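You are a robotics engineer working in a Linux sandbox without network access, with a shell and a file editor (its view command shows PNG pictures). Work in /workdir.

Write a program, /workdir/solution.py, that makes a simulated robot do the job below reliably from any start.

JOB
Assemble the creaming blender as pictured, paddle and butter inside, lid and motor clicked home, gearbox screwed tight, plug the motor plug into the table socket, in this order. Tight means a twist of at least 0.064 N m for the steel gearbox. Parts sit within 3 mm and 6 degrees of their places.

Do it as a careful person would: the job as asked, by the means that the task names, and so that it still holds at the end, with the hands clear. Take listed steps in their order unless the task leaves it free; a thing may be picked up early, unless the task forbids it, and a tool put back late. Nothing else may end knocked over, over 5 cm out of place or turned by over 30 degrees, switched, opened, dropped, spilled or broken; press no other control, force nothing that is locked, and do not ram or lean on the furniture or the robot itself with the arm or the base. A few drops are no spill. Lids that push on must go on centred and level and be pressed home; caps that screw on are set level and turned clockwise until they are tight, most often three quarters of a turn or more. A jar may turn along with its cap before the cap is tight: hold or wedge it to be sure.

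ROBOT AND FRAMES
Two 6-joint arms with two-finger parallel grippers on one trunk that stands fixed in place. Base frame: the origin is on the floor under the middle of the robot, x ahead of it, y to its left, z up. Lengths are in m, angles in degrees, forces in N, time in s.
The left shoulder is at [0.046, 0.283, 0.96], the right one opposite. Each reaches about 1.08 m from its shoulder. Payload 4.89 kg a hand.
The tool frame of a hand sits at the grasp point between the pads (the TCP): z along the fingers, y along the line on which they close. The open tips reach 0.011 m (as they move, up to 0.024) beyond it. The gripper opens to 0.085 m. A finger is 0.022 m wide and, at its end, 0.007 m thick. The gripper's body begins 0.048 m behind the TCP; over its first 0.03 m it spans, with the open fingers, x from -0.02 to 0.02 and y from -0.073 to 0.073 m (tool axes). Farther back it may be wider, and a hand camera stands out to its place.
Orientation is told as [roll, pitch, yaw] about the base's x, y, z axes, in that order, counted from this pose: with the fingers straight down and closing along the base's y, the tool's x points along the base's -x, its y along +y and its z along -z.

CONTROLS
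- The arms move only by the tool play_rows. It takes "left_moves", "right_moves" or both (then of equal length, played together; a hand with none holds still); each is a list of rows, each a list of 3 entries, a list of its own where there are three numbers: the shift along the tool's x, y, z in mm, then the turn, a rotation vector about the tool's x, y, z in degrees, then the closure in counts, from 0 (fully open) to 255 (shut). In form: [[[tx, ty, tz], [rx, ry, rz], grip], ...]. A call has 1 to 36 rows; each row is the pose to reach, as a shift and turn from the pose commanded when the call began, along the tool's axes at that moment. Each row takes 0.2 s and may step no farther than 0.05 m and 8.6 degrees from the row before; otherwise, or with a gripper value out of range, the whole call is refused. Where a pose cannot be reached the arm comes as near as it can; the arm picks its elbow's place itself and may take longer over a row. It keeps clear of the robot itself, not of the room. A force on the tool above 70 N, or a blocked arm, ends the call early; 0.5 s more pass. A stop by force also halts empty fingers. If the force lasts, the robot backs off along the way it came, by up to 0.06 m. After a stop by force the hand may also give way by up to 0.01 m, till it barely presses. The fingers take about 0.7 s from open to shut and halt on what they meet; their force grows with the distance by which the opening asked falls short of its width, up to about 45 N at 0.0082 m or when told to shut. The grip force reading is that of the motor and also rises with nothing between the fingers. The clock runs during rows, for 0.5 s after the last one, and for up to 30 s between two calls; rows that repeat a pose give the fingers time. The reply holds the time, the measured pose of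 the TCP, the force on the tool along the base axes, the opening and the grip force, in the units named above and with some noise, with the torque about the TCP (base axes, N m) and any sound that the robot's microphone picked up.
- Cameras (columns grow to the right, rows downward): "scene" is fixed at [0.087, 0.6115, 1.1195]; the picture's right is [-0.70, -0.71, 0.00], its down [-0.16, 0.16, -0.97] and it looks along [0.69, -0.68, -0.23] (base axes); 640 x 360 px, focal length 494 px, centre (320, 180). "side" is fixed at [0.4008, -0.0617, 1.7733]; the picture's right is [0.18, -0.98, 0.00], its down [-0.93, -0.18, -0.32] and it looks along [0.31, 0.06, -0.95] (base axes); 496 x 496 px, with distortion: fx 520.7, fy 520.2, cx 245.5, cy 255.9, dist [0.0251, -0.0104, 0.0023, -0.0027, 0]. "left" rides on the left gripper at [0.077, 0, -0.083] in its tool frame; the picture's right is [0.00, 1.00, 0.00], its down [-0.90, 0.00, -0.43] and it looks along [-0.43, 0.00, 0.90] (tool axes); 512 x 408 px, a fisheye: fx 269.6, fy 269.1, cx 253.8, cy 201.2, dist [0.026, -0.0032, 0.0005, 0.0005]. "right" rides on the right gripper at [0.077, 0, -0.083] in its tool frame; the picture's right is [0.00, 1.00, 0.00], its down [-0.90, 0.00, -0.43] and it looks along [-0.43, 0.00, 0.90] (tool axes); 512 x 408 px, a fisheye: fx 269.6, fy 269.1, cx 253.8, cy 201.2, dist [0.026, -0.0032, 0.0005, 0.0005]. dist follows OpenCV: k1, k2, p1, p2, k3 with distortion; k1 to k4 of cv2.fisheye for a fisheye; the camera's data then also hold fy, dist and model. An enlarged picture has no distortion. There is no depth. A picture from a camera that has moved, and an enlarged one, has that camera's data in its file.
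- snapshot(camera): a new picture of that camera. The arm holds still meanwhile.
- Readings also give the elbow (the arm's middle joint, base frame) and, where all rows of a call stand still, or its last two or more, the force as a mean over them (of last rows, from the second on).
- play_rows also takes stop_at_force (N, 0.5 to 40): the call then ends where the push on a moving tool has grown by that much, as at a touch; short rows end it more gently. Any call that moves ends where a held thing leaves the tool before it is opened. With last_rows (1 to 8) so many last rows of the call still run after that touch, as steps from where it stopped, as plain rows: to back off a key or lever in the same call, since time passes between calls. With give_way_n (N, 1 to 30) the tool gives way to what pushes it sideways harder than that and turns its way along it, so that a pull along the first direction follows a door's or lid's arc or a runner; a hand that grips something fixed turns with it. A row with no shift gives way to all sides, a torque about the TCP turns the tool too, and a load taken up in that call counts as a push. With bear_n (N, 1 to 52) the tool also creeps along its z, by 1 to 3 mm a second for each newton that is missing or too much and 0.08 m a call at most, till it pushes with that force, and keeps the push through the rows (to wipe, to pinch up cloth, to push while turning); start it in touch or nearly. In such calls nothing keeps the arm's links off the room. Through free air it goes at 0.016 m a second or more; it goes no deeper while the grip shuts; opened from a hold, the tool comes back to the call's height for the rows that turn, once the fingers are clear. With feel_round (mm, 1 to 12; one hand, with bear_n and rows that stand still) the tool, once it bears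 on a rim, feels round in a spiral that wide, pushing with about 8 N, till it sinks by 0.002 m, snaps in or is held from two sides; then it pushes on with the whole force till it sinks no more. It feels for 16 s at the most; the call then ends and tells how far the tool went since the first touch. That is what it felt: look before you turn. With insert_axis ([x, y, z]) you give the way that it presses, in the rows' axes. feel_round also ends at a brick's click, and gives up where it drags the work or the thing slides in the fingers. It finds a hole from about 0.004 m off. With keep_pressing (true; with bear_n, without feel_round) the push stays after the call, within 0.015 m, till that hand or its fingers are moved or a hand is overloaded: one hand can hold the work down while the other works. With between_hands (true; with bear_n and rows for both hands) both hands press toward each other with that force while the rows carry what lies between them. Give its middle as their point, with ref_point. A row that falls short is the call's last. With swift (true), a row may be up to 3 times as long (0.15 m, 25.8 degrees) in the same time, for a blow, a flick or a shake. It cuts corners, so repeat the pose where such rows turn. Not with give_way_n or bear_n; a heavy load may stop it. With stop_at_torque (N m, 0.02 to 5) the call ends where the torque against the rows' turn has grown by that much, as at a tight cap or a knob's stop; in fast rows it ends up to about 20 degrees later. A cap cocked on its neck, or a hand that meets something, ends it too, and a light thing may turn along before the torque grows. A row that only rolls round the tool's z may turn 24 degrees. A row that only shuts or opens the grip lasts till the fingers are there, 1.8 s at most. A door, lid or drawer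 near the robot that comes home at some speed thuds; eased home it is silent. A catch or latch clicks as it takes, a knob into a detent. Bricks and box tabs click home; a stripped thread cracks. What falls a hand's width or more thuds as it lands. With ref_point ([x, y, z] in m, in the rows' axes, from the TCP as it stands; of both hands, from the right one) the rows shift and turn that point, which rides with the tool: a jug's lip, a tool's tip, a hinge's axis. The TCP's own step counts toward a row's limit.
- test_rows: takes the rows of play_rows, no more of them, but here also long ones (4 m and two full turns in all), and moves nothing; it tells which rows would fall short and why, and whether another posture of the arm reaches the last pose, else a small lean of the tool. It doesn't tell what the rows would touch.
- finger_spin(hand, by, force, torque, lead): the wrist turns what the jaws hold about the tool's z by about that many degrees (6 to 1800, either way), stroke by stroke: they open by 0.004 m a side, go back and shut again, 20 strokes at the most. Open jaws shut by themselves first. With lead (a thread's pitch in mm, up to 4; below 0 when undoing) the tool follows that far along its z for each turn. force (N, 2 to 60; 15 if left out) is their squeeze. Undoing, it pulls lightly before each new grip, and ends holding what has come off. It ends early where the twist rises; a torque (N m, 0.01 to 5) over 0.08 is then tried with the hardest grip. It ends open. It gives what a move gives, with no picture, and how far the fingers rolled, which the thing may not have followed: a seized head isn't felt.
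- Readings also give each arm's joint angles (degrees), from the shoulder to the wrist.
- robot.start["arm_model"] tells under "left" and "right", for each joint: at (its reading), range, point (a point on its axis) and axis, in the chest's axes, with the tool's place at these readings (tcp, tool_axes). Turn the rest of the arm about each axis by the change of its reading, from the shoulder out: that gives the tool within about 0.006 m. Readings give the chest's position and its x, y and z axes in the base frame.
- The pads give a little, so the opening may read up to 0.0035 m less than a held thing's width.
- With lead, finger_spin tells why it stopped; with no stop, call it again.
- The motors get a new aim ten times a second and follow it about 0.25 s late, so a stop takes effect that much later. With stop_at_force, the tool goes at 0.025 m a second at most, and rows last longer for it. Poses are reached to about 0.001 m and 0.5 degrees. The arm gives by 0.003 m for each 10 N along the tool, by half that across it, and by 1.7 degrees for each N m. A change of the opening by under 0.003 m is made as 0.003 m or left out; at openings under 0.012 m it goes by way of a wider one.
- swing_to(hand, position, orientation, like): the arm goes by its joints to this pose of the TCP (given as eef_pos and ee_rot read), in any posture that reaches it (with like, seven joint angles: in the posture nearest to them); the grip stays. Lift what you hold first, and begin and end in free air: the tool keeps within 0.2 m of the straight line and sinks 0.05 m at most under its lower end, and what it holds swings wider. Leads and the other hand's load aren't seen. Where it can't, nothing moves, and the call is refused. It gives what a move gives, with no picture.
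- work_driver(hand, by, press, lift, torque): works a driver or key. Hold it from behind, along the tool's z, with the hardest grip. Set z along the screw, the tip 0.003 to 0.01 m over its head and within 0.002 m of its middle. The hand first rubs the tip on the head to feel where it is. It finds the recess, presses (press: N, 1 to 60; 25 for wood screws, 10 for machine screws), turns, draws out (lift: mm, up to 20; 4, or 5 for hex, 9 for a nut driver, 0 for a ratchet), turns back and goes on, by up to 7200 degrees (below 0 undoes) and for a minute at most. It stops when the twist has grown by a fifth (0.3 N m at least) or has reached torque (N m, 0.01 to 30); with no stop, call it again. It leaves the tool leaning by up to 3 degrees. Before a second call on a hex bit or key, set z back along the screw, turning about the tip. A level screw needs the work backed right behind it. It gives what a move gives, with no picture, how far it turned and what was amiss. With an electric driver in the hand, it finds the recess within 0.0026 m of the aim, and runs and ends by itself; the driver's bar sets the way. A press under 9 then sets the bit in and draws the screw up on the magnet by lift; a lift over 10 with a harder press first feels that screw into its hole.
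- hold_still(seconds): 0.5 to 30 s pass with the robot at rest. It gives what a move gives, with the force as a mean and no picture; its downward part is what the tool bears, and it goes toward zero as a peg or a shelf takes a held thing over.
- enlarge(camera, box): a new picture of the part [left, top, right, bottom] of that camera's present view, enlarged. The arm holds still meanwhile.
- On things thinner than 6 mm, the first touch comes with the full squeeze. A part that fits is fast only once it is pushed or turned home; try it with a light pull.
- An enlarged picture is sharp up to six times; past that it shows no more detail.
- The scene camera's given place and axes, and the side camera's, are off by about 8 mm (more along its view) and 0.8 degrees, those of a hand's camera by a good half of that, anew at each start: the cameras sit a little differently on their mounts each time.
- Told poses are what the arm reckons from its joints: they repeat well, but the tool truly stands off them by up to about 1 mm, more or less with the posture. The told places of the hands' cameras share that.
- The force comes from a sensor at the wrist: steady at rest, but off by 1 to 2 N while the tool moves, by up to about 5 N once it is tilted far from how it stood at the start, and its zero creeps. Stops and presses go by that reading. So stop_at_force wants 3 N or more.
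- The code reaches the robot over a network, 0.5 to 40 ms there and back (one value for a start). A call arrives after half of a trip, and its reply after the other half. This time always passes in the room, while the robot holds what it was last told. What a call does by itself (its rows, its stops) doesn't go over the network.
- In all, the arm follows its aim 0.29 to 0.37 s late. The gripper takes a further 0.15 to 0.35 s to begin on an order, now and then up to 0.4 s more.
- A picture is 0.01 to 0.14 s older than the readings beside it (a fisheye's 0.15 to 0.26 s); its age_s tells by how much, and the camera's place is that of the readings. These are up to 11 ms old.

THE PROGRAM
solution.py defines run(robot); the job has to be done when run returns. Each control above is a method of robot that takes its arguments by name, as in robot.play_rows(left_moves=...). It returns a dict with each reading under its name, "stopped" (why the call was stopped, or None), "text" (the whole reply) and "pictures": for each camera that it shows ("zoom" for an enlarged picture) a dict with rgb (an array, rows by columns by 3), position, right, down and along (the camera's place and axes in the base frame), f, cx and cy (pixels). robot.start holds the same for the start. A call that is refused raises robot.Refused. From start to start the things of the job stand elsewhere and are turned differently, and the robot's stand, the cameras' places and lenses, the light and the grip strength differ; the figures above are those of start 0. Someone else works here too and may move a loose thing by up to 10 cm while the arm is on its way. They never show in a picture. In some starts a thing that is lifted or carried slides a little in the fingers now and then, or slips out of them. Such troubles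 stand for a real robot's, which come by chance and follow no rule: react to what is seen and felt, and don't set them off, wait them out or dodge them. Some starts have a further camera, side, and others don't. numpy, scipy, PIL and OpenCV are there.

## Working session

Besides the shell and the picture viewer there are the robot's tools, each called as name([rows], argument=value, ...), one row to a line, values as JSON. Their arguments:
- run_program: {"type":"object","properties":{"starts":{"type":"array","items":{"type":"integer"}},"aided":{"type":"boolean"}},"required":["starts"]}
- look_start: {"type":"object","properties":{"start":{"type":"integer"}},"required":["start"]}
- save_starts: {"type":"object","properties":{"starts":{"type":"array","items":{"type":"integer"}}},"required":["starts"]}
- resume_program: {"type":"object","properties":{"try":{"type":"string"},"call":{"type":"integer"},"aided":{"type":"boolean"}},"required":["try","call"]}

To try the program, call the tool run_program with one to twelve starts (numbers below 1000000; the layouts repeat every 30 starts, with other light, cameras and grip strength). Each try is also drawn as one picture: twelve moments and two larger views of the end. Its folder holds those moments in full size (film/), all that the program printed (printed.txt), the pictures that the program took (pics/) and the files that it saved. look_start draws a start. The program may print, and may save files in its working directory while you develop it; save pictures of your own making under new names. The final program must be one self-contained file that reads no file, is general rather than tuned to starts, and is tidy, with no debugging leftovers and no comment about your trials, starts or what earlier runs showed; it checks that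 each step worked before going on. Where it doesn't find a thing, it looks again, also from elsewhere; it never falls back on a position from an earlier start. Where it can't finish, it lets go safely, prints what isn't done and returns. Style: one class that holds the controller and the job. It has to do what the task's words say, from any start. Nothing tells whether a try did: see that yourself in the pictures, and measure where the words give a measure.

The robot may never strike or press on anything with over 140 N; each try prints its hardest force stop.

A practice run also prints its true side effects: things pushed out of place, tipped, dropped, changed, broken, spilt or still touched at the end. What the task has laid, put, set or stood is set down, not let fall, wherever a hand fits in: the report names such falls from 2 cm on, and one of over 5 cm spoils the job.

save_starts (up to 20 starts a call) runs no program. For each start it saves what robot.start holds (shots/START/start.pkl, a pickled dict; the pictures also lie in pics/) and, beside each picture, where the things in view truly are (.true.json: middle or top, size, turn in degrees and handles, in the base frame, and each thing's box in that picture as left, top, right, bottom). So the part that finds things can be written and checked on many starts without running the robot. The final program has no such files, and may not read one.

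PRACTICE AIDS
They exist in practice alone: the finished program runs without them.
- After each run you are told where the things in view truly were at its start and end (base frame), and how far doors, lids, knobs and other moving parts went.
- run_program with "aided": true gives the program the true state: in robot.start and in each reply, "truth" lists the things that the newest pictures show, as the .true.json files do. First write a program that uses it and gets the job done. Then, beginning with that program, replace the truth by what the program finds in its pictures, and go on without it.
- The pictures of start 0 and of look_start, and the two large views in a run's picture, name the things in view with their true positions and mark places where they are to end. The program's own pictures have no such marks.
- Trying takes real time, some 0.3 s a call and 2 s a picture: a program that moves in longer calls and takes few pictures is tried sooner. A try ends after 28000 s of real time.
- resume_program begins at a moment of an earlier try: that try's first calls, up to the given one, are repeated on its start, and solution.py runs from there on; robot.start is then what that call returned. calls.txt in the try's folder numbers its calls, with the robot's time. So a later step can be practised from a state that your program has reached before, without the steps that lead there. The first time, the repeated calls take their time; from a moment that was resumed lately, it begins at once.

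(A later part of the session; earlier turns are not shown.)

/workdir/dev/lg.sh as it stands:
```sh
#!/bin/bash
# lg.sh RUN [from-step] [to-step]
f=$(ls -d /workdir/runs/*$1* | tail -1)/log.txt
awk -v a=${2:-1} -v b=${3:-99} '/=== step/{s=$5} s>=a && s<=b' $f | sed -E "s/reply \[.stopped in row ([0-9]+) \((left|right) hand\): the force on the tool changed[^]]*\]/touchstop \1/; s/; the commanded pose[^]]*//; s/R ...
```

run_program(starts=[67,68,69,70,71,72,73,74], aided=true)

```text
start 67: the program ran to its end; ended at 391 s after 201 calls; force stops 0; side effects: none; picture: runs/014_start67/film.png
truly, at the start (base frame, m): round creaming tub middle [0.81, 0.02, 0.782], turned -90.0 degrees; creaming paddle middle [0.815, 0.241, 0.786], turned 100.0 degrees; butter cube middle [0.713, 0.237, 0.757], turned -64.0 degrees; butter cube middle [0.733, 0.186, 0.757], turned -73.0 degrees; creaming tub lid middle [0.926, 0.223, 0.757], turned -86.0 degrees; steel gearbox middle [0.936, 0.065, 0.763], turned 146.0 degrees; blender motor middle [0.683, 0.018, 0.765], turned 40.0 degrees; motor plug middle [0.697, -0.18, 0.749], turned -90.0 degrees; table socket middle [0.846, -0.245, 0.784], turned -90.0 degrees; butter plate middle [0.723, 0.211, 0.744], turned -69.0 degrees; motor cord middle [0.798, -0.229, 0.75]
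truly, at the end (base frame, m): round creaming tub middle [0.811, 0.026, 0.782], turned -98.0 degrees; creaming paddle middle [0.811, 0.026, 0.792], turned 71.0 degrees; butter cube middle [0.837, 0.017, 0.759], turned -18.0 degrees; butter cube middle [0.785, 0.035, 0.759], turned -109.0 degrees; creaming tub lid middle [0.811, 0.026, 0.832], turned -104.0 degrees; steel gearbox middle [0.811, 0.026, 0.852], turned -31.0 degrees; blender motor middle [0.811, 0.026, 0.954], turned 149.0 degrees; motor plug middle [0.827, -0.245, 0.784], turned -90.0 degrees; table socket middle [0.846, -0.245, 0.784], turned -90.0 degrees; pink cake box right front ear middle [0.661, 0.551, 0.741], turned to -0.0 degrees (shut 90.0, open 0.0); brownie middle [0.73, 0.38, 0.752], turned -96.0 degrees; pink cake box right inner wall middle [0.733, 0.474, 0.741], turned to 0.0 degrees (shut 90.0, open 0.0); pink cake box right wall top middle [0.733, 0.505, 0.741], turned to -0.0 degrees (shut 90.0, open 0.0); pink cake box right outer wall middle [0.733, 0.537, 0.741], turned to -0.0 degrees (shut 90.0, open 0.0)
truly, parts that move: pink cake box right inner wall turns from 90 (shut) to 0 (open) degrees: 0 at the start, 0 to 0 on the way, 0 at the end; pink cake box right wall top turns from 90 (shut) to 0 (open) degrees: -0 at the start, -0 to -0 on the way, -0 at the end; pink cake box right outer wall turns from 90 (shut) to 0 (open) degrees: -0 at the start, -0 to -0 on the way, -0 at the end; pink cake box right front ear turns from 90 (shut) to 0 (open) degrees: -0 at the start, -0 to -0 on the way, -0 at the end; pink cake box right back ear turns from 90 (shut) to 0 (open) degrees: 0 at the start, 0 to 0 on the way, 0 at the end; pink cake box right lid wing turns from 90 (shut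) to 0 (open) degrees: 0 at the start, 0 to 0 on the way, 0 at the end
Could not click the motor in: the motor lies askew in the fingers.
Could not click the motor in: the motor lies askew in the fingers.
The blender is assembled and plugged in.

start 68: the program ran to its end; ended at 414 s after 204 calls; force stops 0; side effects: none; picture: runs/014_start68/film.png
truly, at the start (base frame, m): round creaming tub middle [0.881, 0.01, 0.782], turned 10.0 degrees; creaming paddle middle [0.776, 0.263, 0.786], turned -57.0 degrees; butter cube middle [0.663, 0.235, 0.757], turned -75.0 degrees; butter cube middle [0.673, 0.182, 0.757], turned -84.0 degrees; creaming tub lid middle [0.923, 0.225, 0.757], turned 159.0 degrees; steel gearbox middle [0.686, -0.106, 0.763], turned 86.0 degrees; blender motor middle [0.711, 0.089, 0.766], turned 56.0 degrees; motor plug middle [0.697, -0.18, 0.749], turned -90.0 degrees; table socket middle [0.846, -0.245, 0.784], turned -90.0 degrees; brownie middle [0.73, 0.38, 0.752], turned -96.0 degrees; butter plate middle [0.668, 0.209, 0.744], turned -80.0 degrees; pink cake box right inner wall middle [0.733, 0.474, 0.741], turned to 0.0 degrees (shut 90.0, open 0.0); pink cake box right wall top middle [0.733, 0.505, 0.741], turned to -0.0 degrees (shut 90.0, open 0.0); pink cake box right front ear middle [0.661, 0.551, 0.741], turned to -0.0 degrees (shut 90.0, open 0.0); pink cake box right outer wall middle [0.733, 0.537, 0.741], turned to -0.0 degrees (shut 90.0, open 0.0); motor cord middle [0.77, -0.123, 0.745]
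truly, at the end (base frame, m): round creaming tub middle [0.872, 0.088, 0.782], turned -3.0 degrees; creaming paddle middle [0.873, 0.088, 0.792], turned -82.0 degrees; butter cube middle [0.845, 0.084, 0.759], turned -173.0 degrees; butter cube middle [0.9, 0.092, 0.759], turned 8.0 degrees; creaming tub lid middle [0.872, 0.088, 0.832], turned 137.0 degrees; steel gearbox middle [0.872, 0.088, 0.852], turned -85.0 degrees; blender motor middle [0.872, 0.088, 0.954], turned -144.0 degrees; motor plug middle [0.827, -0.245, 0.784], turned -90.0 degrees; table socket middle [0.846, -0.245, 0.784], turned -90.0 degrees; pink cake box right front ear middle [0.661, 0.551, 0.741], turned to -0.0 degrees (shut 90.0, open 0.0); brownie middle [0.73, 0.38, 0.752], turned -96.0 degrees; pink cake box right inner wall middle [0.733, 0.474, 0.741], turned to 0.0 degrees (shut 90.0, open 0.0); pink cake box right wall top middle [0.733, 0.505, 0.741], turned to -0.0 degrees (shut 90.0, open 0.0); butter plate middle [0.667, 0.211, 0.744], turned -81.0 degrees; pink cake box right outer wall middle [0.733, 0.537, 0.741], turned to -0.0 degrees (shut 90.0, open 0.0)
truly, parts that move: pink cake box right inner wall turns from 90 (shut) to 0 (open) degrees: 0 at the start, 0 to 0 on the way, 0 at the end; pink cake box right wall top turns from 90 (shut) to 0 (open) degrees: -0 at the start, -0 to -0 on the way, -0 at the end; pink cake box right front ear turns from 90 (shut) to 0 (open) degrees: -0 at the start, -0 to -0 on the way, -0 at the end; pink cake box right outer wall turns from 90 (shut) to 0 (open) degrees: -0 at the start, -0 to -0 on the way, -0 at the end; pink cake box right back ear turns from 90 (shut) to 0 (open) degrees: 0 at the start, 0 to 0 on the way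, 0 at the end; pink cake box right lid wing turns from 90 (shut) to 0 (open) degrees: 0 at the start, 0 to 0 on the way, 0 at the end
Could not click the motor in: the motor slipped out of the fingers.
The blender is assembled and plugged in.

start 69: the program ran to its end; ended at 364 s after 174 calls; force stops 0; side effects: none; picture: runs/014_start69/film.png
truly, at the start (base frame, m): round creaming tub middle [0.79, 0.077, 0.782], turned -90.0 degrees; creaming paddle middle [0.939, 0.069, 0.786], turned -106.0 degrees; butter cube middle [0.666, 0.146, 0.757], turned -89.0 degrees; butter cube middle [0.662, 0.093, 0.757], turned -98.0 degrees; creaming tub lid middle [0.925, 0.242, 0.757], turned -93.0 degrees; steel gearbox middle [0.805, -0.085, 0.763], turned -107.0 degrees; blender motor middle [0.678, -0.126, 0.766], turned -37.0 degrees; motor plug middle [0.705, -0.277, 0.749], turned -88.0 degrees; table socket middle [0.846, -0.245, 0.784], turned -90.0 degrees; brownie middle [0.73, 0.38, 0.752], turned -96.0 degrees; butter plate middle [0.664, 0.119, 0.744], turned -94.0 degrees; pink cake box right inner wall middle [0.733, 0.474, 0.741], turned to 0.0 degrees (shut 90.0, open 0.0); pink cake box right wall top middle [0.733, 0.505, 0.741], turned to -0.0 degrees (shut 90.0, open 0.0); pink cake box right front ear middle [0.661, 0.551, 0.741], turned to -0.0 degrees (shut 90.0, open 0.0); pink cake box right outer wall middle [0.733, 0.537, 0.741], turned to -0.0 degrees (shut 90.0, open 0.0); motor cord middle [0.752, -0.271, 0.751]
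truly, at the end (base frame, m): round creaming tub middle [0.79, 0.076, 0.782], turned -91.0 degrees; creaming paddle middle [0.79, 0.076, 0.792], turned -110.0 degrees; butter cube middle [0.816, 0.068, 0.759], turned -20.0 degrees; butter cube middle [0.763, 0.086, 0.759], turned -110.0 degrees; creaming tub lid middle [0.79, 0.076, 0.832], turned -103.0 degrees; steel gearbox middle [0.79, 0.076, 0.852], turned 86.0 degrees; blender motor middle [0.79, 0.076, 0.954], turned 157.0 degrees; motor plug middle [0.827, -0.245, 0.784], turned -90.0 degrees; table socket middle [0.846, -0.245, 0.784], turned -90.0 degrees; pink cake box right front ear middle [0.661, 0.551, 0.741], turned to -0.0 degrees (shut 90.0, open 0.0); brownie middle [0.73, 0.38, 0.752], turned -96.0 degrees; pink cake box right inner wall middle [0.733, 0.474, 0.741], turned to 0.0 degrees (shut 90.0, open 0.0); pink cake box right wall top middle [0.733, 0.505, 0.741], turned to -0.0 degrees (shut 90.0, open 0.0); pink cake box right outer wall middle [0.733, 0.537, 0.741], turned to -0.0 degrees (shut 90.0, open 0.0)
truly, parts that move: pink cake box right inner wall turns from 90 (shut) to 0 (open) degrees: 0 at the start, 0 to 0 on the way, 0 at the end; pink cake box right wall top turns from 90 (shut) to 0 (open) degrees: -0 at the start, -0 to -0 on the way, -0 at the end; pink cake box right front ear turns from 90 (shut) to 0 (open) degrees: -0 at the start, -0 to -0 on the way, -0 at the end; pink cake box right outer wall turns from 90 (shut) to 0 (open) degrees: -0 at the start, -0 to -0 on the way, -0 at the end; pink cake box right lid wing turns from 90 (shut) to 0 (open) degrees: 0 at the start, 0 to 0 on the way, 0 at the end; pink cake box right back ear turns from 90 (shut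) to 0 (open) degrees: 0 at the start, 0 to 0 on the way, 0 at the end
The blender is assembled and plugged in.

start 70: the program ran to its end; ended at 486 s after 242 calls; force stops 0; side effects: none; picture: runs/014_start70/film.png
truly, at the start (base frame, m): round creaming tub middle [1.009, 0.142, 0.782], turned 89.0 degrees; creaming paddle middle [0.845, 0.352, 0.786], turned -69.0 degrees; butter cube middle [0.735, 0.358, 0.757], turned -94.0 degrees; butter cube middle [0.727, 0.304, 0.757], turned -103.0 degrees; creaming tub lid middle [0.974, 0.391, 0.757], turned 71.0 degrees; steel gearbox middle [0.848, 0.249, 0.763], turned -10.0 degrees; blender motor middle [0.778, 0.082, 0.765], turned 137.0 degrees; motor plug middle [0.757, -0.12, 0.749], turned -99.0 degrees; table socket middle [0.896, -0.145, 0.784], turned -90.0 degrees; motor cord middle [0.802, -0.12, 0.75]; butter plate middle [0.731, 0.331, 0.744], turned -99.0 degrees; brownie middle [0.78, 0.48, 0.752], turned -96.0 degrees
truly, at the end (base frame, m): round creaming tub middle [0.727, 0.184, 0.782], turned 80.0 degrees; creaming paddle middle [0.727, 0.184, 0.792], turned -95.0 degrees; butter cube middle [0.699, 0.186, 0.759], turned -95.0 degrees; butter cube middle [0.754, 0.182, 0.759], turned 175.0 degrees; creaming tub lid middle [0.727, 0.184, 0.832], turned 53.0 degrees; steel gearbox middle [0.727, 0.184, 0.852], turned 159.0 degrees; blender motor middle [0.778, 0.082, 0.765], turned 137.0 degrees; motor plug middle [0.757, -0.12, 0.749], turned -99.0 degrees; table socket middle [0.896, -0.145, 0.784], turned -90.0 degrees; butter plate middle [0.731, 0.331, 0.744], turned -99.0 degrees
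truly, parts that move: pink cake box right inner wall turns from 90 (shut) to 0 (open) degrees: 0 at the start, 0 to 0 on the way, 0 at the end; pink cake box right wall top turns from 90 (shut) to 0 (open) degrees: -0 at the start, -0 to -0 on the way, -0 at the end; pink cake box right outer wall turns from 90 (shut) to 0 (open) degrees: -0 at the start, -0 to -0 on the way, -0 at the end; pink cake box right back ear turns from 90 (shut) to 0 (open) degrees: 0 at the start, 0 to 0 on the way, 0 at the end; pink cake box right lid wing turns from 90 (shut) to 0 (open) degrees: 0 at the start, 0 to 0 on the way, 0 at the end; pink cake box right front ear turns from 90 (shut) to 0 (open) degrees: -0 at the start, -0 to -0 on the way, -0 at the end
Could not set the gearbox on: the gearbox slipped out of the fingers.
Could not click the motor in: no grip on the motor is within reach.
Could not click the motor in: no grip on the motor is within reach.
Could not click the motor in: no grip on the motor is within reach.
Could not click the motor in: no grip on the motor is within reach.
Could not click the motor in: no grip on the motor is within reach.
Not done: click the motor in; plug the motor in

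start 71: the program ran to its end; ended at 326 s after 159 calls; force stops 0; side effects: none; picture: runs/014_start71/film.png
truly, at the start (base frame, m): round creaming tub middle [0.836, 0.123, 0.782], turned -180.0 degrees; creaming paddle middle [0.89, 0.44, 0.786], turned -178.0 degrees; butter cube middle [0.707, 0.245, 0.757], turned -85.0 degrees; butter cube middle [0.707, 0.191, 0.757], turned -94.0 degrees; creaming tub lid middle [0.939, 0.272, 0.757], turned -88.0 degrees; steel gearbox middle [0.719, 0.102, 0.763], turned -50.0 degrees; blender motor middle [0.936, -0.048, 0.838], turned -83.0 degrees; motor plug middle [0.731, -0.123, 0.749], turned -83.0 degrees; table socket middle [0.846, -0.145, 0.784], turned -90.0 degrees; butter plate middle [0.707, 0.218, 0.744], turned -90.0 degrees; brownie middle [0.73, 0.48, 0.752], turned -96.0 degrees; motor cord middle [0.881, -0.165, 0.792]; pink cake box right inner wall middle [0.733, 0.574, 0.741], turned to 0.0 degrees (shut 90.0, open 0.0)
truly, at the end (base frame, m): round creaming tub middle [0.836, 0.125, 0.782], turned -179.0 degrees; creaming paddle middle [0.835, 0.124, 0.792], turned 160.0 degrees; butter cube middle [0.826, 0.099, 0.759], turned -110.0 degrees; butter cube middle [0.843, 0.151, 0.759], turned 71.0 degrees; creaming tub lid middle [0.836, 0.125, 0.832], turned -99.0 degrees; steel gearbox middle [0.836, 0.125, 0.852], turned 142.0 degrees; blender motor middle [0.836, 0.125, 0.954], turned -73.0 degrees; motor plug middle [0.827, -0.145, 0.784], turned -90.0 degrees; table socket middle [0.846, -0.145, 0.784], turned -90.0 degrees; brownie middle [0.73, 0.48, 0.752], turned -96.0 degrees
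truly, parts that move: pink cake box right inner wall turns from 90 (shut) to 0 (open) degrees: 0 at the start, 0 to 0 on the way, 0 at the end; pink cake box right lid wing turns from 90 (shut) to 0 (open) degrees: 0 at the start, 0 to 0 on the way, 0 at the end; pink cake box right wall top turns from 90 (shut) to 0 (open) degrees: -0 at the start, -0 to -0 on the way, -0 at the end; pink cake box right back ear turns from 90 (shut) to 0 (open) degrees: 0 at the start, 0 to 0 on the way, 0 at the end; pink cake box right outer wall turns from 90 (shut) to 0 (open) degrees: -0 at the start, -0 to -0 on the way, -0 at the end; pink cake box right front ear turns from 90 (shut) to 0 (open) degrees: -0 at the start, -0 to -0 on the way, -0 at the end
The blender is assembled and plugged in.

start 72: the program ran to its end; ended at 365 s after 177 calls; force stops 0; side effects: none; picture: runs/014_start72/film.png
truly, at the start (base frame, m): round creaming tub middle [0.719, -0.042, 0.782], turned 139.0 degrees; creaming paddle middle [0.776, 0.203, 0.786], turned -83.0 degrees; butter cube middle [0.654, 0.231, 0.757], turned -90.0 degrees; butter cube middle [0.65, 0.177, 0.757], turned -99.0 degrees; creaming tub lid middle [0.905, 0.21, 0.757], turned -163.0 degrees; steel gearbox middle [0.924, 0.05, 0.763], turned 19.0 degrees; blender motor middle [0.897, -0.098, 0.838], turned -82.0 degrees; motor plug middle [0.693, -0.176, 0.749], turned -82.0 degrees; table socket middle [0.846, -0.245, 0.784], turned -90.0 degrees; butter plate middle [0.652, 0.204, 0.744], turned -95.0 degrees; motor cord middle [0.833, -0.23, 0.785]; brownie middle [0.73, 0.38, 0.752], turned -96.0 degrees
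truly, at the end (base frame, m): round creaming tub middle [0.719, -0.041, 0.782], turned 135.0 degrees; creaming paddle middle [0.72, -0.041, 0.792], turned -103.0 degrees; butter cube middle [0.692, -0.035, 0.759], turned -104.0 degrees; butter cube middle [0.747, -0.047, 0.759], turned 168.0 degrees; creaming tub lid middle [0.719, -0.041, 0.832], turned 176.0 degrees; steel gearbox middle [0.719, -0.041, 0.852], turned -170.0 degrees; blender motor middle [0.719, -0.041, 0.954], turned -50.0 degrees; motor plug middle [0.827, -0.245, 0.784], turned -90.0 degrees; table socket middle [0.846, -0.245, 0.784], turned -90.0 degrees; pink cake box right front ear middle [0.661, 0.551, 0.741], turned to -0.0 degrees (shut 90.0, open 0.0); brownie middle [0.73, 0.38, 0.752], turned -96.0 degrees; pink cake box right inner wall middle [0.733, 0.474, 0.741], turned to 0.0 degrees (shut 90.0, open 0.0); pink cake box right wall top middle [0.733, 0.505, 0.741], turned to -0.0 degrees (shut 90.0, open 0.0); butter plate middle [0.652, 0.204, 0.744], turned -95.0 degrees; pink cake box right outer wall middle [0.733, 0.537, 0.741], turned to -0.0 degrees (shut 90.0, open 0.0)
truly, parts that move: pink cake box right inner wall turns from 90 (shut) to 0 (open) degrees: 0 at the start, 0 to 0 on the way, 0 at the end; pink cake box right wall top turns from 90 (shut) to 0 (open) degrees: -0 at the start, -0 to -0 on the way, -0 at the end; pink cake box right outer wall turns from 90 (shut) to 0 (open) degrees: -0 at the start, -0 to -0 on the way, -0 at the end; pink cake box right front ear turns from 90 (shut) to 0 (open) degrees: -0 at the start, -0 to -0 on the way, -0 at the end; pink cake box right back ear turns from 90 (shut) to 0 (open) degrees: 0 at the start, 0 to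 0 on the way, 0 at the end; pink cake box right lid wing turns from 90 (shut) to 0 (open) degrees: 0 at the start, 0 to 0 on the way, 0 at the end
The blender is assembled and plugged in.

start 73: the program ran to its end; ended at 366 s after 183 calls; force stops 0; side effects: none; picture: runs/014_start73/film.png
truly, at the start (base frame, m): round creaming tub middle [0.897, 0.017, 0.782], turned 7.0 degrees; creaming paddle middle [0.656, -0.008, 0.786], turned 28.0 degrees; butter cube middle [0.674, 0.158, 0.757], turned -107.0 degrees; butter cube middle [0.654, 0.108, 0.757], turned -116.0 degrees; creaming tub lid middle [0.834, 0.227, 0.757], turned 46.0 degrees; steel gearbox middle [0.73, -0.099, 0.763], turned -159.0 degrees; blender motor middle [0.85, -0.132, 0.838], turned -98.0 degrees; motor plug middle [0.632, -0.152, 0.749], turned -98.0 degrees; table socket middle [0.846, -0.245, 0.784], turned -90.0 degrees; motor cord middle [0.8, -0.217, 0.785]; brownie middle [0.73, 0.38, 0.752], turned -96.0 degrees; butter plate middle [0.664, 0.133, 0.744], turned -112.0 degrees; pink cake box right inner wall middle [0.733, 0.474, 0.741], turned to 0.0 degrees (shut 90.0, open 0.0); pink cake box right wall top middle [0.733, 0.505, 0.741], turned to -0.0 degrees (shut 90.0, open 0.0); motor holder middle [0.85, -0.132, 0.75], turned -98.0 degrees; pink cake box right front ear middle [0.661, 0.551, 0.741], turned to -0.0 degrees (shut 90.0, open 0.0)
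truly, at the end (base frame, m): round creaming tub middle [0.843, 0.04, 0.782], turned 3.0 degrees; creaming paddle middle [0.843, 0.04, 0.792], turned 35.0 degrees; butter cube middle [0.859, 0.018, 0.759], turned -55.0 degrees; butter cube middle [0.828, 0.063, 0.759], turned -145.0 degrees; creaming tub lid middle [0.843, 0.04, 0.832], turned 31.0 degrees; steel gearbox middle [0.843, 0.04, 0.852], turned 25.0 degrees; blender motor middle [0.843, 0.04, 0.954], turned -88.0 degrees; motor plug middle [0.827, -0.245, 0.784], turned -90.0 degrees; table socket middle [0.846, -0.245, 0.784], turned -90.0 degrees; pink cake box right front ear middle [0.661, 0.551, 0.741], turned to -0.0 degrees (shut 90.0, open 0.0); brownie middle [0.73, 0.38, 0.752], turned -96.0 degrees; pink cake box right inner wall middle [0.733, 0.474, 0.741], turned to 0.0 degrees (shut 90.0, open 0.0); pink cake box right wall top middle [0.733, 0.505, 0.741], turned to -0.0 degrees (shut 90.0, open 0.0); pink cake box right outer wall middle [0.733, 0.537, 0.741], turned to -0.0 degrees (shut 90.0, open 0.0)
truly, parts that move: pink cake box right inner wall turns from 90 (shut) to 0 (open) degrees: 0 at the start, 0 to 0 on the way, 0 at the end; pink cake box right wall top turns from 90 (shut) to 0 (open) degrees: -0 at the start, -0 to -0 on the way, -0 at the end; pink cake box right front ear turns from 90 (shut) to 0 (open) degrees: -0 at the start, -0 to -0 on the way, -0 at the end; pink cake box right outer wall turns from 90 (shut) to 0 (open) degrees: -0 at the start, -0 to -0 on the way, -0 at the end; pink cake box right back ear turns from 90 (shut) to 0 (open) degrees: 0 at the start, 0 to 0 on the way, 0 at the end; pink cake box right lid wing turns from 90 (shut) to 0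 (open) degrees: 0 at the start, 0 to 0 on the way, 0 at the end
The blender is assembled and plugged in.

start 74: the program ran to its end; ended at 453 s after 221 calls; force stops 0; side effects: none; picture: runs/014_start74/film.png
truly, at the start (base frame, m): round creaming tub middle [0.747, 0.019, 0.782], turned -6.0 degrees; creaming paddle middle [0.766, 0.184, 0.786], turned -57.0 degrees; butter cube middle [0.65, 0.251, 0.757], turned -93.0 degrees; butter cube middle [0.643, 0.197, 0.757], turned -102.0 degrees; creaming tub lid middle [0.938, 0.185, 0.757], turned 106.0 degrees; steel gearbox middle [0.624, -0.074, 0.763], turned 94.0 degrees; blender motor middle [0.93, 0.004, 0.765], turned 85.0 degrees; motor plug middle [0.688, -0.18, 0.749], turned -88.0 degrees; table socket middle [0.846, -0.245, 0.784], turned -90.0 degrees; motor cord middle [0.811, -0.18, 0.755]; butter plate middle [0.646, 0.224, 0.744], turned -98.0 degrees; brownie middle [0.73, 0.38, 0.752], turned -96.0 degrees
truly, at the end (base frame, m): round creaming tub middle [0.745, 0.022, 0.782], turned -10.0 degrees; creaming paddle middle [0.746, 0.022, 0.792], turned -74.0 degrees; butter cube middle [0.718, 0.015, 0.759], turned -164.0 degrees; butter cube middle [0.772, 0.03, 0.759], turned -73.0 degrees; creaming tub lid middle [0.745, 0.022, 0.832], turned 91.0 degrees; steel gearbox middle [0.745, 0.022, 0.852], turned -100.0 degrees; blender motor middle [0.745, 0.022, 0.954], turned -139.0 degrees; motor plug middle [0.778, -0.243, 0.749], turned 12.0 degrees; table socket middle [0.846, -0.245, 0.784], turned -90.0 degrees; pink cake box right front ear middle [0.661, 0.551, 0.741], turned to -0.0 degrees (shut 90.0, open 0.0); brownie middle [0.73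, 0.38, 0.752], turned -96.0 degrees; butter plate middle [0.646, 0.224, 0.744], turned -98.0 degrees; pink cake box right inner wall middle [0.733, 0.474, 0.741], turned to 0.0 degrees (shut 90.0, open 0.0); pink cake box right wall top middle [0.733, 0.505, 0.741], turned to -0.0 degrees (shut 90.0, open 0.0); pink cake box right outer wall middle [0.733, 0.537, 0.741], turned to -0.0 degrees (shut 90.0, open 0.0)
truly, parts that move: pink cake box right inner wall turns from 90 (shut) to 0 (open) degrees: 0 at the start, 0 to 0 on the way, 0 at the end; pink cake box right wall top turns from 90 (shut) to 0 (open) degrees: -0 at the start, -0 to -0 on the way, -0 at the end; pink cake box right outer wall turns from 90 (shut) to 0 (open) degrees: -0 at the start, -0 to -0 on the way, -0 at the end; pink cake box right front ear turns from 90 (shut) to 0 (open) degrees: -0 at the start, -0 to -0 on the way, -0 at the end; pink cake box right back ear turns from 90 (shut) to 0 (open) degrees: 0 at the start, 0 to 0 on the way, 0 at the end; pink cake box right lid wing turns from 90 (shut) to 0 (open) degrees: 0 at the start, 0 to 0 on the way, 0 at the end
Could not plug the motor in: no grip on the plug is within reach.
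Could not plug the motor in: no grip on the plug is within reach.
Could not plug the motor in: no grip on the plug is within reach.
Could not plug the motor in: no grip on the plug is within reach.
Could not plug the motor in: no grip on the plug is within reach.
Not done: plug the motor in
```

```bash
cd /workdir; grep -h -E 'DROP|heard: thud' runs/014*/log.txt | cut -c1-100; dev/lg.sh 014_start67 8 8 | grep -v 'detect [^m]'; echo; dev/lg.sh 014_start68 8 8 | grep -v 'detect [^m]'; echo;  dev/lg.sh 014_start70 1 1;  dev/lg.sh 014_start70 6 8 | grep -v 'detect'|head -36;  dev/lg.sh 014_start74 9 9 | grep -v 'detect [^p]' | head -12; grep -h 'grasp butter' runs/014*/log.txt | awk '{printf "%s/%s ",$6,$7}'; grep -h 'touch butter' runs/014*/log.txt | awk '{printf "%s ",$6}'
```

```text
#147 295s    DROP motor [0.717 0.084 0.822]
#118 236s    DROP gearbox [0.848 0.248 0.827]
#124 === step 8 click the motor in
#124 grip motor 1.32 ('left', ([26., 51., 70., 112., 102., -12.]), 16)
#126 measure motor q 0.80 moved [0.9 -0.2 0.6] [0.2 0.2 0.1] ERR [1.5 -0.6 -0.2] tilt 92.3/92
#129 grasp motor 0.0527 38.7
#132 measure gearbox q 0.72 moved [-0.4 6.6 -0.1] [0. 0. 0.] ERR [0.2 0.3 -0.1] tilt 0.0/0
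#134 held motor q 0.23 moved [1.1 -0.1 2.6] [0 5.2 0.4] ERR [-10.3 0.9 3.1] tilt 4.9/31
#134 !!! ('the motor lies askew in the fingers')
#136 measure gearbox q 0.71 moved [-0.8 -0.4 -0.4] [0 0. 0.] ERR [-0.6 -0.1 -0.5] tilt 0.0/0
#138 held motor q 0.28 moved [3. 0.1 -15.1] [-0.1 5.7 0.6] ERR [-28.1 4.8 4.6] tilt 5.5/31
#138 !!! ('the motor lies askew in the fingers')
#140 held motor q 0.32 moved [-0.6 0 -17.1] [-0.1 1.4 -0.1] ERR [4.1 -9.9 26.8] tilt 93.4/120
#143 touchstop 7 [-1.0, -0.1, -0.2]
#164 survey 12
#164 detect motor [0.66 0.22 0.1 ]
#164 grip motor 1.41 ('left', ([26., 51., 71., 112., 102., -12.]), 16)
#166 measure motor q 0.78 moved [1.1 -0.5 0.7] [0.1 0.2 0.2] ERR [1.4 -0.6 -0.1] tilt 92.2/92
#169 grasp motor 0.0527 38.8
#172 measure gearbox q 0.71 moved [-0.2 -0.1 -0.1] [0 0. -0.] ERR [-0.6 0 -0.5] tilt 0.0/0
#174 held motor q 0.61 moved [0.4 0.2 0.3] [0.1 0 -0.3] ERR [0.3 0.1 1. ] tilt 0.6/0
#174 measure gearbox q 0.59 moved [0.7 -0.1 0.4] [0 0. 0.] ERR [0.1 -0.1 -0.2] tilt 0.0/0
#176 touchstop 17 [0.7, -0.9, 0.5]
#176 touch motor 1.5
#177 press 26 1.3 False
#178 reply ['heard: snap'] [2.4, -0.9, 29.5]
#178 press 34 0.3 True
#182 measure motor q 0.61 moved [-0.1 0.3 0.1] [-0.1 -0.2 0 ] ERR [0 0.2 -0.1] tilt 0.2/0

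#141 === step 8 click the motor in
#141 grip motor 0.29 ('left', ([12., 45., 102., 177., 77., 159.]), 32)
#143 measure motor q 0.80 moved [-1.3 -0.1 -0.9] [0 -0.1 -0.2] ERR [-2.3 1.3 -1.1] tilt 92.1/92
#146 grasp motor 0.0528 32.9
#147 reply ['stopped in row 6 (left hand): the held thing left the tool] [-0.1, -1.3, -0.9]
#147 DROP motor [0.717 0.084 0.822]
#147 !!! ('the motor slipped out of the fingers')
#166 survey 12
#166 detect motor [0.73 0.25 0.12]
#166 grip motor 0.3 ('left', ([12., 45., 103., 178., 78., 160.]), 32)
#168 measure motor q 0.82 moved [-1.4 -0.2 -1.2] [0. -0.1 -0.1] ERR [-2.3 1.2 -1.2] tilt 92.1/92
#171 grasp motor 0.0521 32.6
#174 measure gearbox q 0.71 moved [0.7 0.2 -0.7] [0. 0. -0.] ERR [-0.3 0.4 0.2] tilt 0.0/0
#176 held motor q 0.58 moved [-3.4 -0.4 11.4] [-0.1 21.7 0.6] ERR [1.4 -1. -0.6] tilt 21.6/20
#176 measure gearbox q 0.53 moved [0.3 0.2 0.4] [0. 0 -0.] ERR [0. 0.6 0.5] tilt 0.0/0
#178 held motor q 0.67 moved [-0.3 -0.1 0.1] [0 -0.4 0.1] ERR [1.9 -1.4 0.8] tilt 0.4/1
#178 measure gearbox q 0.48 moved [0.2 -0.7 -0.7] [0. 0. 0.] ERR [0.2 -0.1 -0.1] tilt 0.0/0
#180 touchstop 17 [1.8, -4.3, -2.3]
#180 touch motor 1.8
#181 reply ['heard: snap'] [5.0, -5.0, 22.3]
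#181 press 26 0.1 True
#185 measure motor q 0.52 moved [-0.7 0.3 0.8] [0. 0 -0.] ERR [0.3 0.1 0.6] tilt 0.2/0

#19 === step 1 make room
#19 grip tub 2.51 ('left', ([8., 69., 35., 121., 99., 26.]), 20)
#21 measure tub q 0.52 moved [0.6 0.6 -0.9] [0. 0. 0.] ERR [0.1 0.5 -0.6] tilt 0.0/0
#24 grasp tub 0.0047 37.8
#27 held tub q 0.40 moved [-1.3 -0.6 2.3] [1.7 -0.6 -0.6] ERR [0.5 -0.8 -2.5] tilt 2.3/1
#112 === step 6 set the gearbox on
#112 grip gearbox 0.97 ('left', ([3., 55., 63., 118., 90., -137.]), 0)
#114 measure gearbox q 0.66 moved [0.2 -1.2 -1.6] [0. 0. -0.] ERR [-0.1 -1. -0.9] tilt 0.0/0
#117 grasp gearbox 0.0524 39.8
#118 reply ['stopped in row 6 (left hand): the held thing left the tool] [-1.2, 0.0, 0.7]
#118 DROP gearbox [0.848 0.248 0.827]
#118 !!! ('the gearbox slipped out of the fingers')
#137 survey 12
#137 grip gearbox 0.99 ('left', ([3., 55., 63., 118., 90., -137.]), 0)
#139 measure gearbox q 0.66 moved [0.3 -0.9 -1.5] [0 0. 0.] ERR [0.5 -0.5 -0.8] tilt 0.0/0
#142 grasp gearbox 0.0524 40.4
#145 measure lid q 0.54 moved [0.4 -2.2 -1.2] [0. 0. 0.] ERR [0 -1.4 -1.1] tilt 0.0/0
#147 held gearbox q 0.64 moved [-0.5 0.8 -0.1] [0.2 0.1 0. ] ERR [0.1 -0.7 -0.9] tilt 0.3/1
#150 touchstop 16 [-0.5, -0.5, 1.3]
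#150 touch gearbox 3.8
#154 measure gearbox q 0.67 moved [0 -0.7 0.6] [0 0. 0.] ERR [-0.1 -0.8 -0.5] tilt 0.3/0
#154 === step 7 screw the gearbox tight
#157 measure gearbox q 0.73 moved [-0.9 0.1 0.6] [0. 0. -0.] ERR [-1. -0.1 -0.5] tilt 0.3/0
#160 grasp gearbox 0.0511 39.1
#161 roll None [-0.04, -0.19, 0.03] [-0.0007 -0.0018 -0.0019] -149.8
#162 reply ['stopped in row 8 (left hand): the torque grew by the amount asked] [0.2, -1.7, 0.0]
#162 roll stopped in row 8 (left hand): the torque grew by the amount asked] [-0.0015 -0.0017 -0.0025] 175.60000000000002
#163 roll [0.28, -0.21, 0.11] 0.03
#164 roll [0.29, -0.35, 0.18] 0.03
#166 === step 8 click the motor in
#166 grip motor inf None
#166 !!! ('no grip on the motor is within reach')
#185 survey 12
#185 grip motor inf None
#185 !!! ('no grip on the motor is within reach')
#204 survey 12
#204 grip motor inf None
#204 !!! ('no grip on the motor is within reach')
#223 survey 12
#223 grip motor inf None
#223 !!! ('no grip on the motor is within reach')
#139 === step 9 plug the motor in
#139 grip plug 2.45 ('right', ([11., 38., 110., 168., 93., 8.]), 20)
#141 measure plug q 0.02 moved [0.4 0.8 0.1] [-0.2 0.1 -1.3] ERR [-90. 65.5 -1.2] tilt 0.2/90
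#142 detect plug [0.37 0.41 0.19 0.25 0.26 0.24 0.19 0.2 0.26 0.28]
#142 grip plug 4.14 ('right', ([13., 51., 89., 170., 87., -6.]), 30)
#144 measure plug q 0.09 moved [2.1 0 0.6] [-1.2 0.3 3.2] ERR [41.3 149.4 -0.2] tilt 1.2/90
#145 detect plug [0.33 0.33 0.24 0.23 0.2 0.21 0.32 0.3 0.29 0.27 0.34 0.4 ]
#145 grip plug inf None
#145 !!! ('no grip on the plug is within reach')
#164 survey 12
#164 detect plug [0.63 0.45]
#164 grip plug inf None
0.0252/2.2 0.0256/1.4 0.0253/2.2 0.0253/1.8 0.0253/2.1 0.0255/1.2 0.0253/2.2 0.0256/1.1 0.0256/1.3 0.0243/6.8 0.0251/1.8 0.0257/1.2 0.0252/2.1 0.0252/1.8 0.0256/1.1 0.0252/1.8 1.9 11.6 2.5 1.9 1.9 2.3 3.2 2.4 1.9 2.4 2.1 2.8 2.0 12.7 3.4 2.1 
```

```bash
cd /workdir; grep -B3 -A6 '0.0243 6.8' runs/014*/log.txt | cut -c1-150; python3 dev/lk.py 014_start67 126,134,174,182 014_start68 176,178 014_start74 141,144
```

```text
runs/014_start71/log.txt-#56 117s === step 4 add the second butter cube
runs/014_start71/log.txt-#56 117s grip butter 2 1.57 ('left', array([  8.,  40.,  91., 131.,  90., -86.]), 0)
runs/014_start71/log.txt-#58 120s measure butter 2 q 0.80 moved [ 0.8 -0.9  0.1] [ 0.  -0.  -0.7] ERR [0.2 0.6 0.3] tilt 0.0/0
runs/014_start71/log.txt:#64 130s grasp butter 2 0.0243 6.8
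runs/014_start71/log.txt-#67 140s measure paddle q 0.57 moved [-0.4 -2.   0.3] [-0.   0.   1.2] ERR [-0.4  0.1  0.3] tilt 0.0/0
runs/014_start71/log.txt-#69 141s held butter 2 q 0.51 moved [-0.1 -0.8 -0.5] [0.5 0.7 0.2] ERR [ 0.5 -1.4  0.9] tilt 0.9/0
runs/014_start71/log.txt-#69 141s measure paddle q 0.57 moved [ 0.3 -0.2  0.2] [-0.   0.   0.1] ERR [-0.2 -0.1  0.5] tilt 0.0/0
runs/014_start71/log.txt-#72 150s touch butter 2 2.4
runs/014_start71/log.txt-#76 160s measure butter 2 q 0.67 moved [-1.2  3.6  0.6] [-0.   0.   0.6] ERR [-0.3 -0.1  1.1] tilt 0.0/0
runs/014_start71/log.txt-#76 160s === step 5 click the lid on
```

View /tmp/a.png

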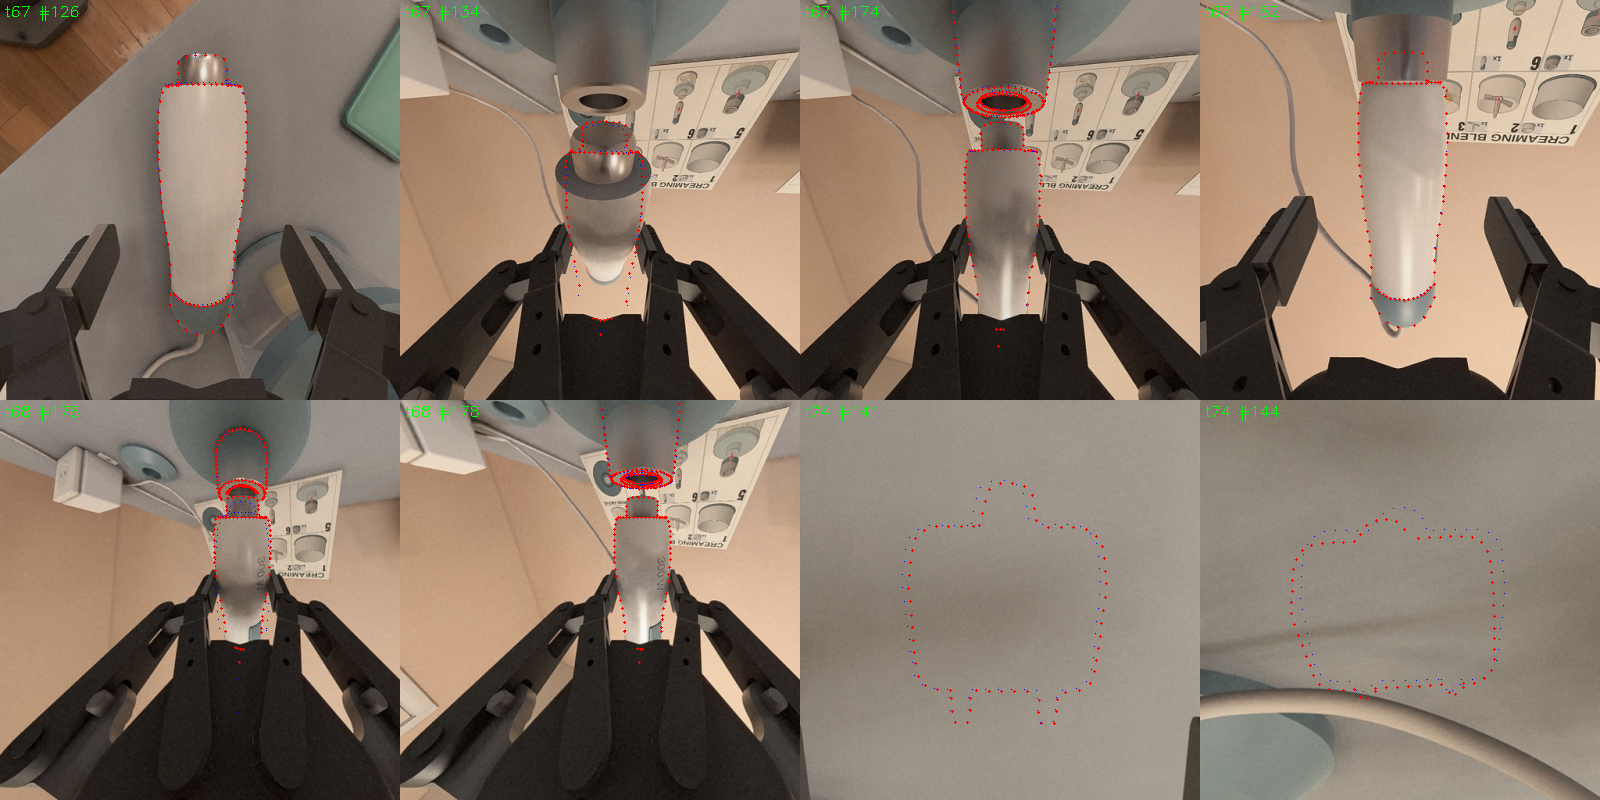

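```bash
cd /workdir; ls runs/014_start74/film | tr '\n' ' '; python3 - <<'E'
import cv2,glob,numpy as np
o=[]
for r in sorted(glob.glob('runs/014*'))+['runs/012_start61']:
    f=sorted(glob.glob(r+'/film/*'))
    f=[x for x in f if 'scene' in x] or f
    im=cv2.imread(f[-1]); im=im[20:320,160:560]; im=cv2.resize(im,None,fx=1.3,fy=1.3); cv2.putText(im,r[-2:],(5,20),0,.7,(0,0,255),2); o.append(im)
cv2.imwrite('/tmp/a.png',np.vstack([np.hstack(o[i:i+3]) for i in (0,3,6)]))
E
```

```text
00_0s.png 01_23s.png 02_75s.png 03_95s.png 04_116s.png 05_148s.png 06_175s.png 07_221s.png 08_263s.png 09_311s.png 10_389s.png 11_453s.png 
```

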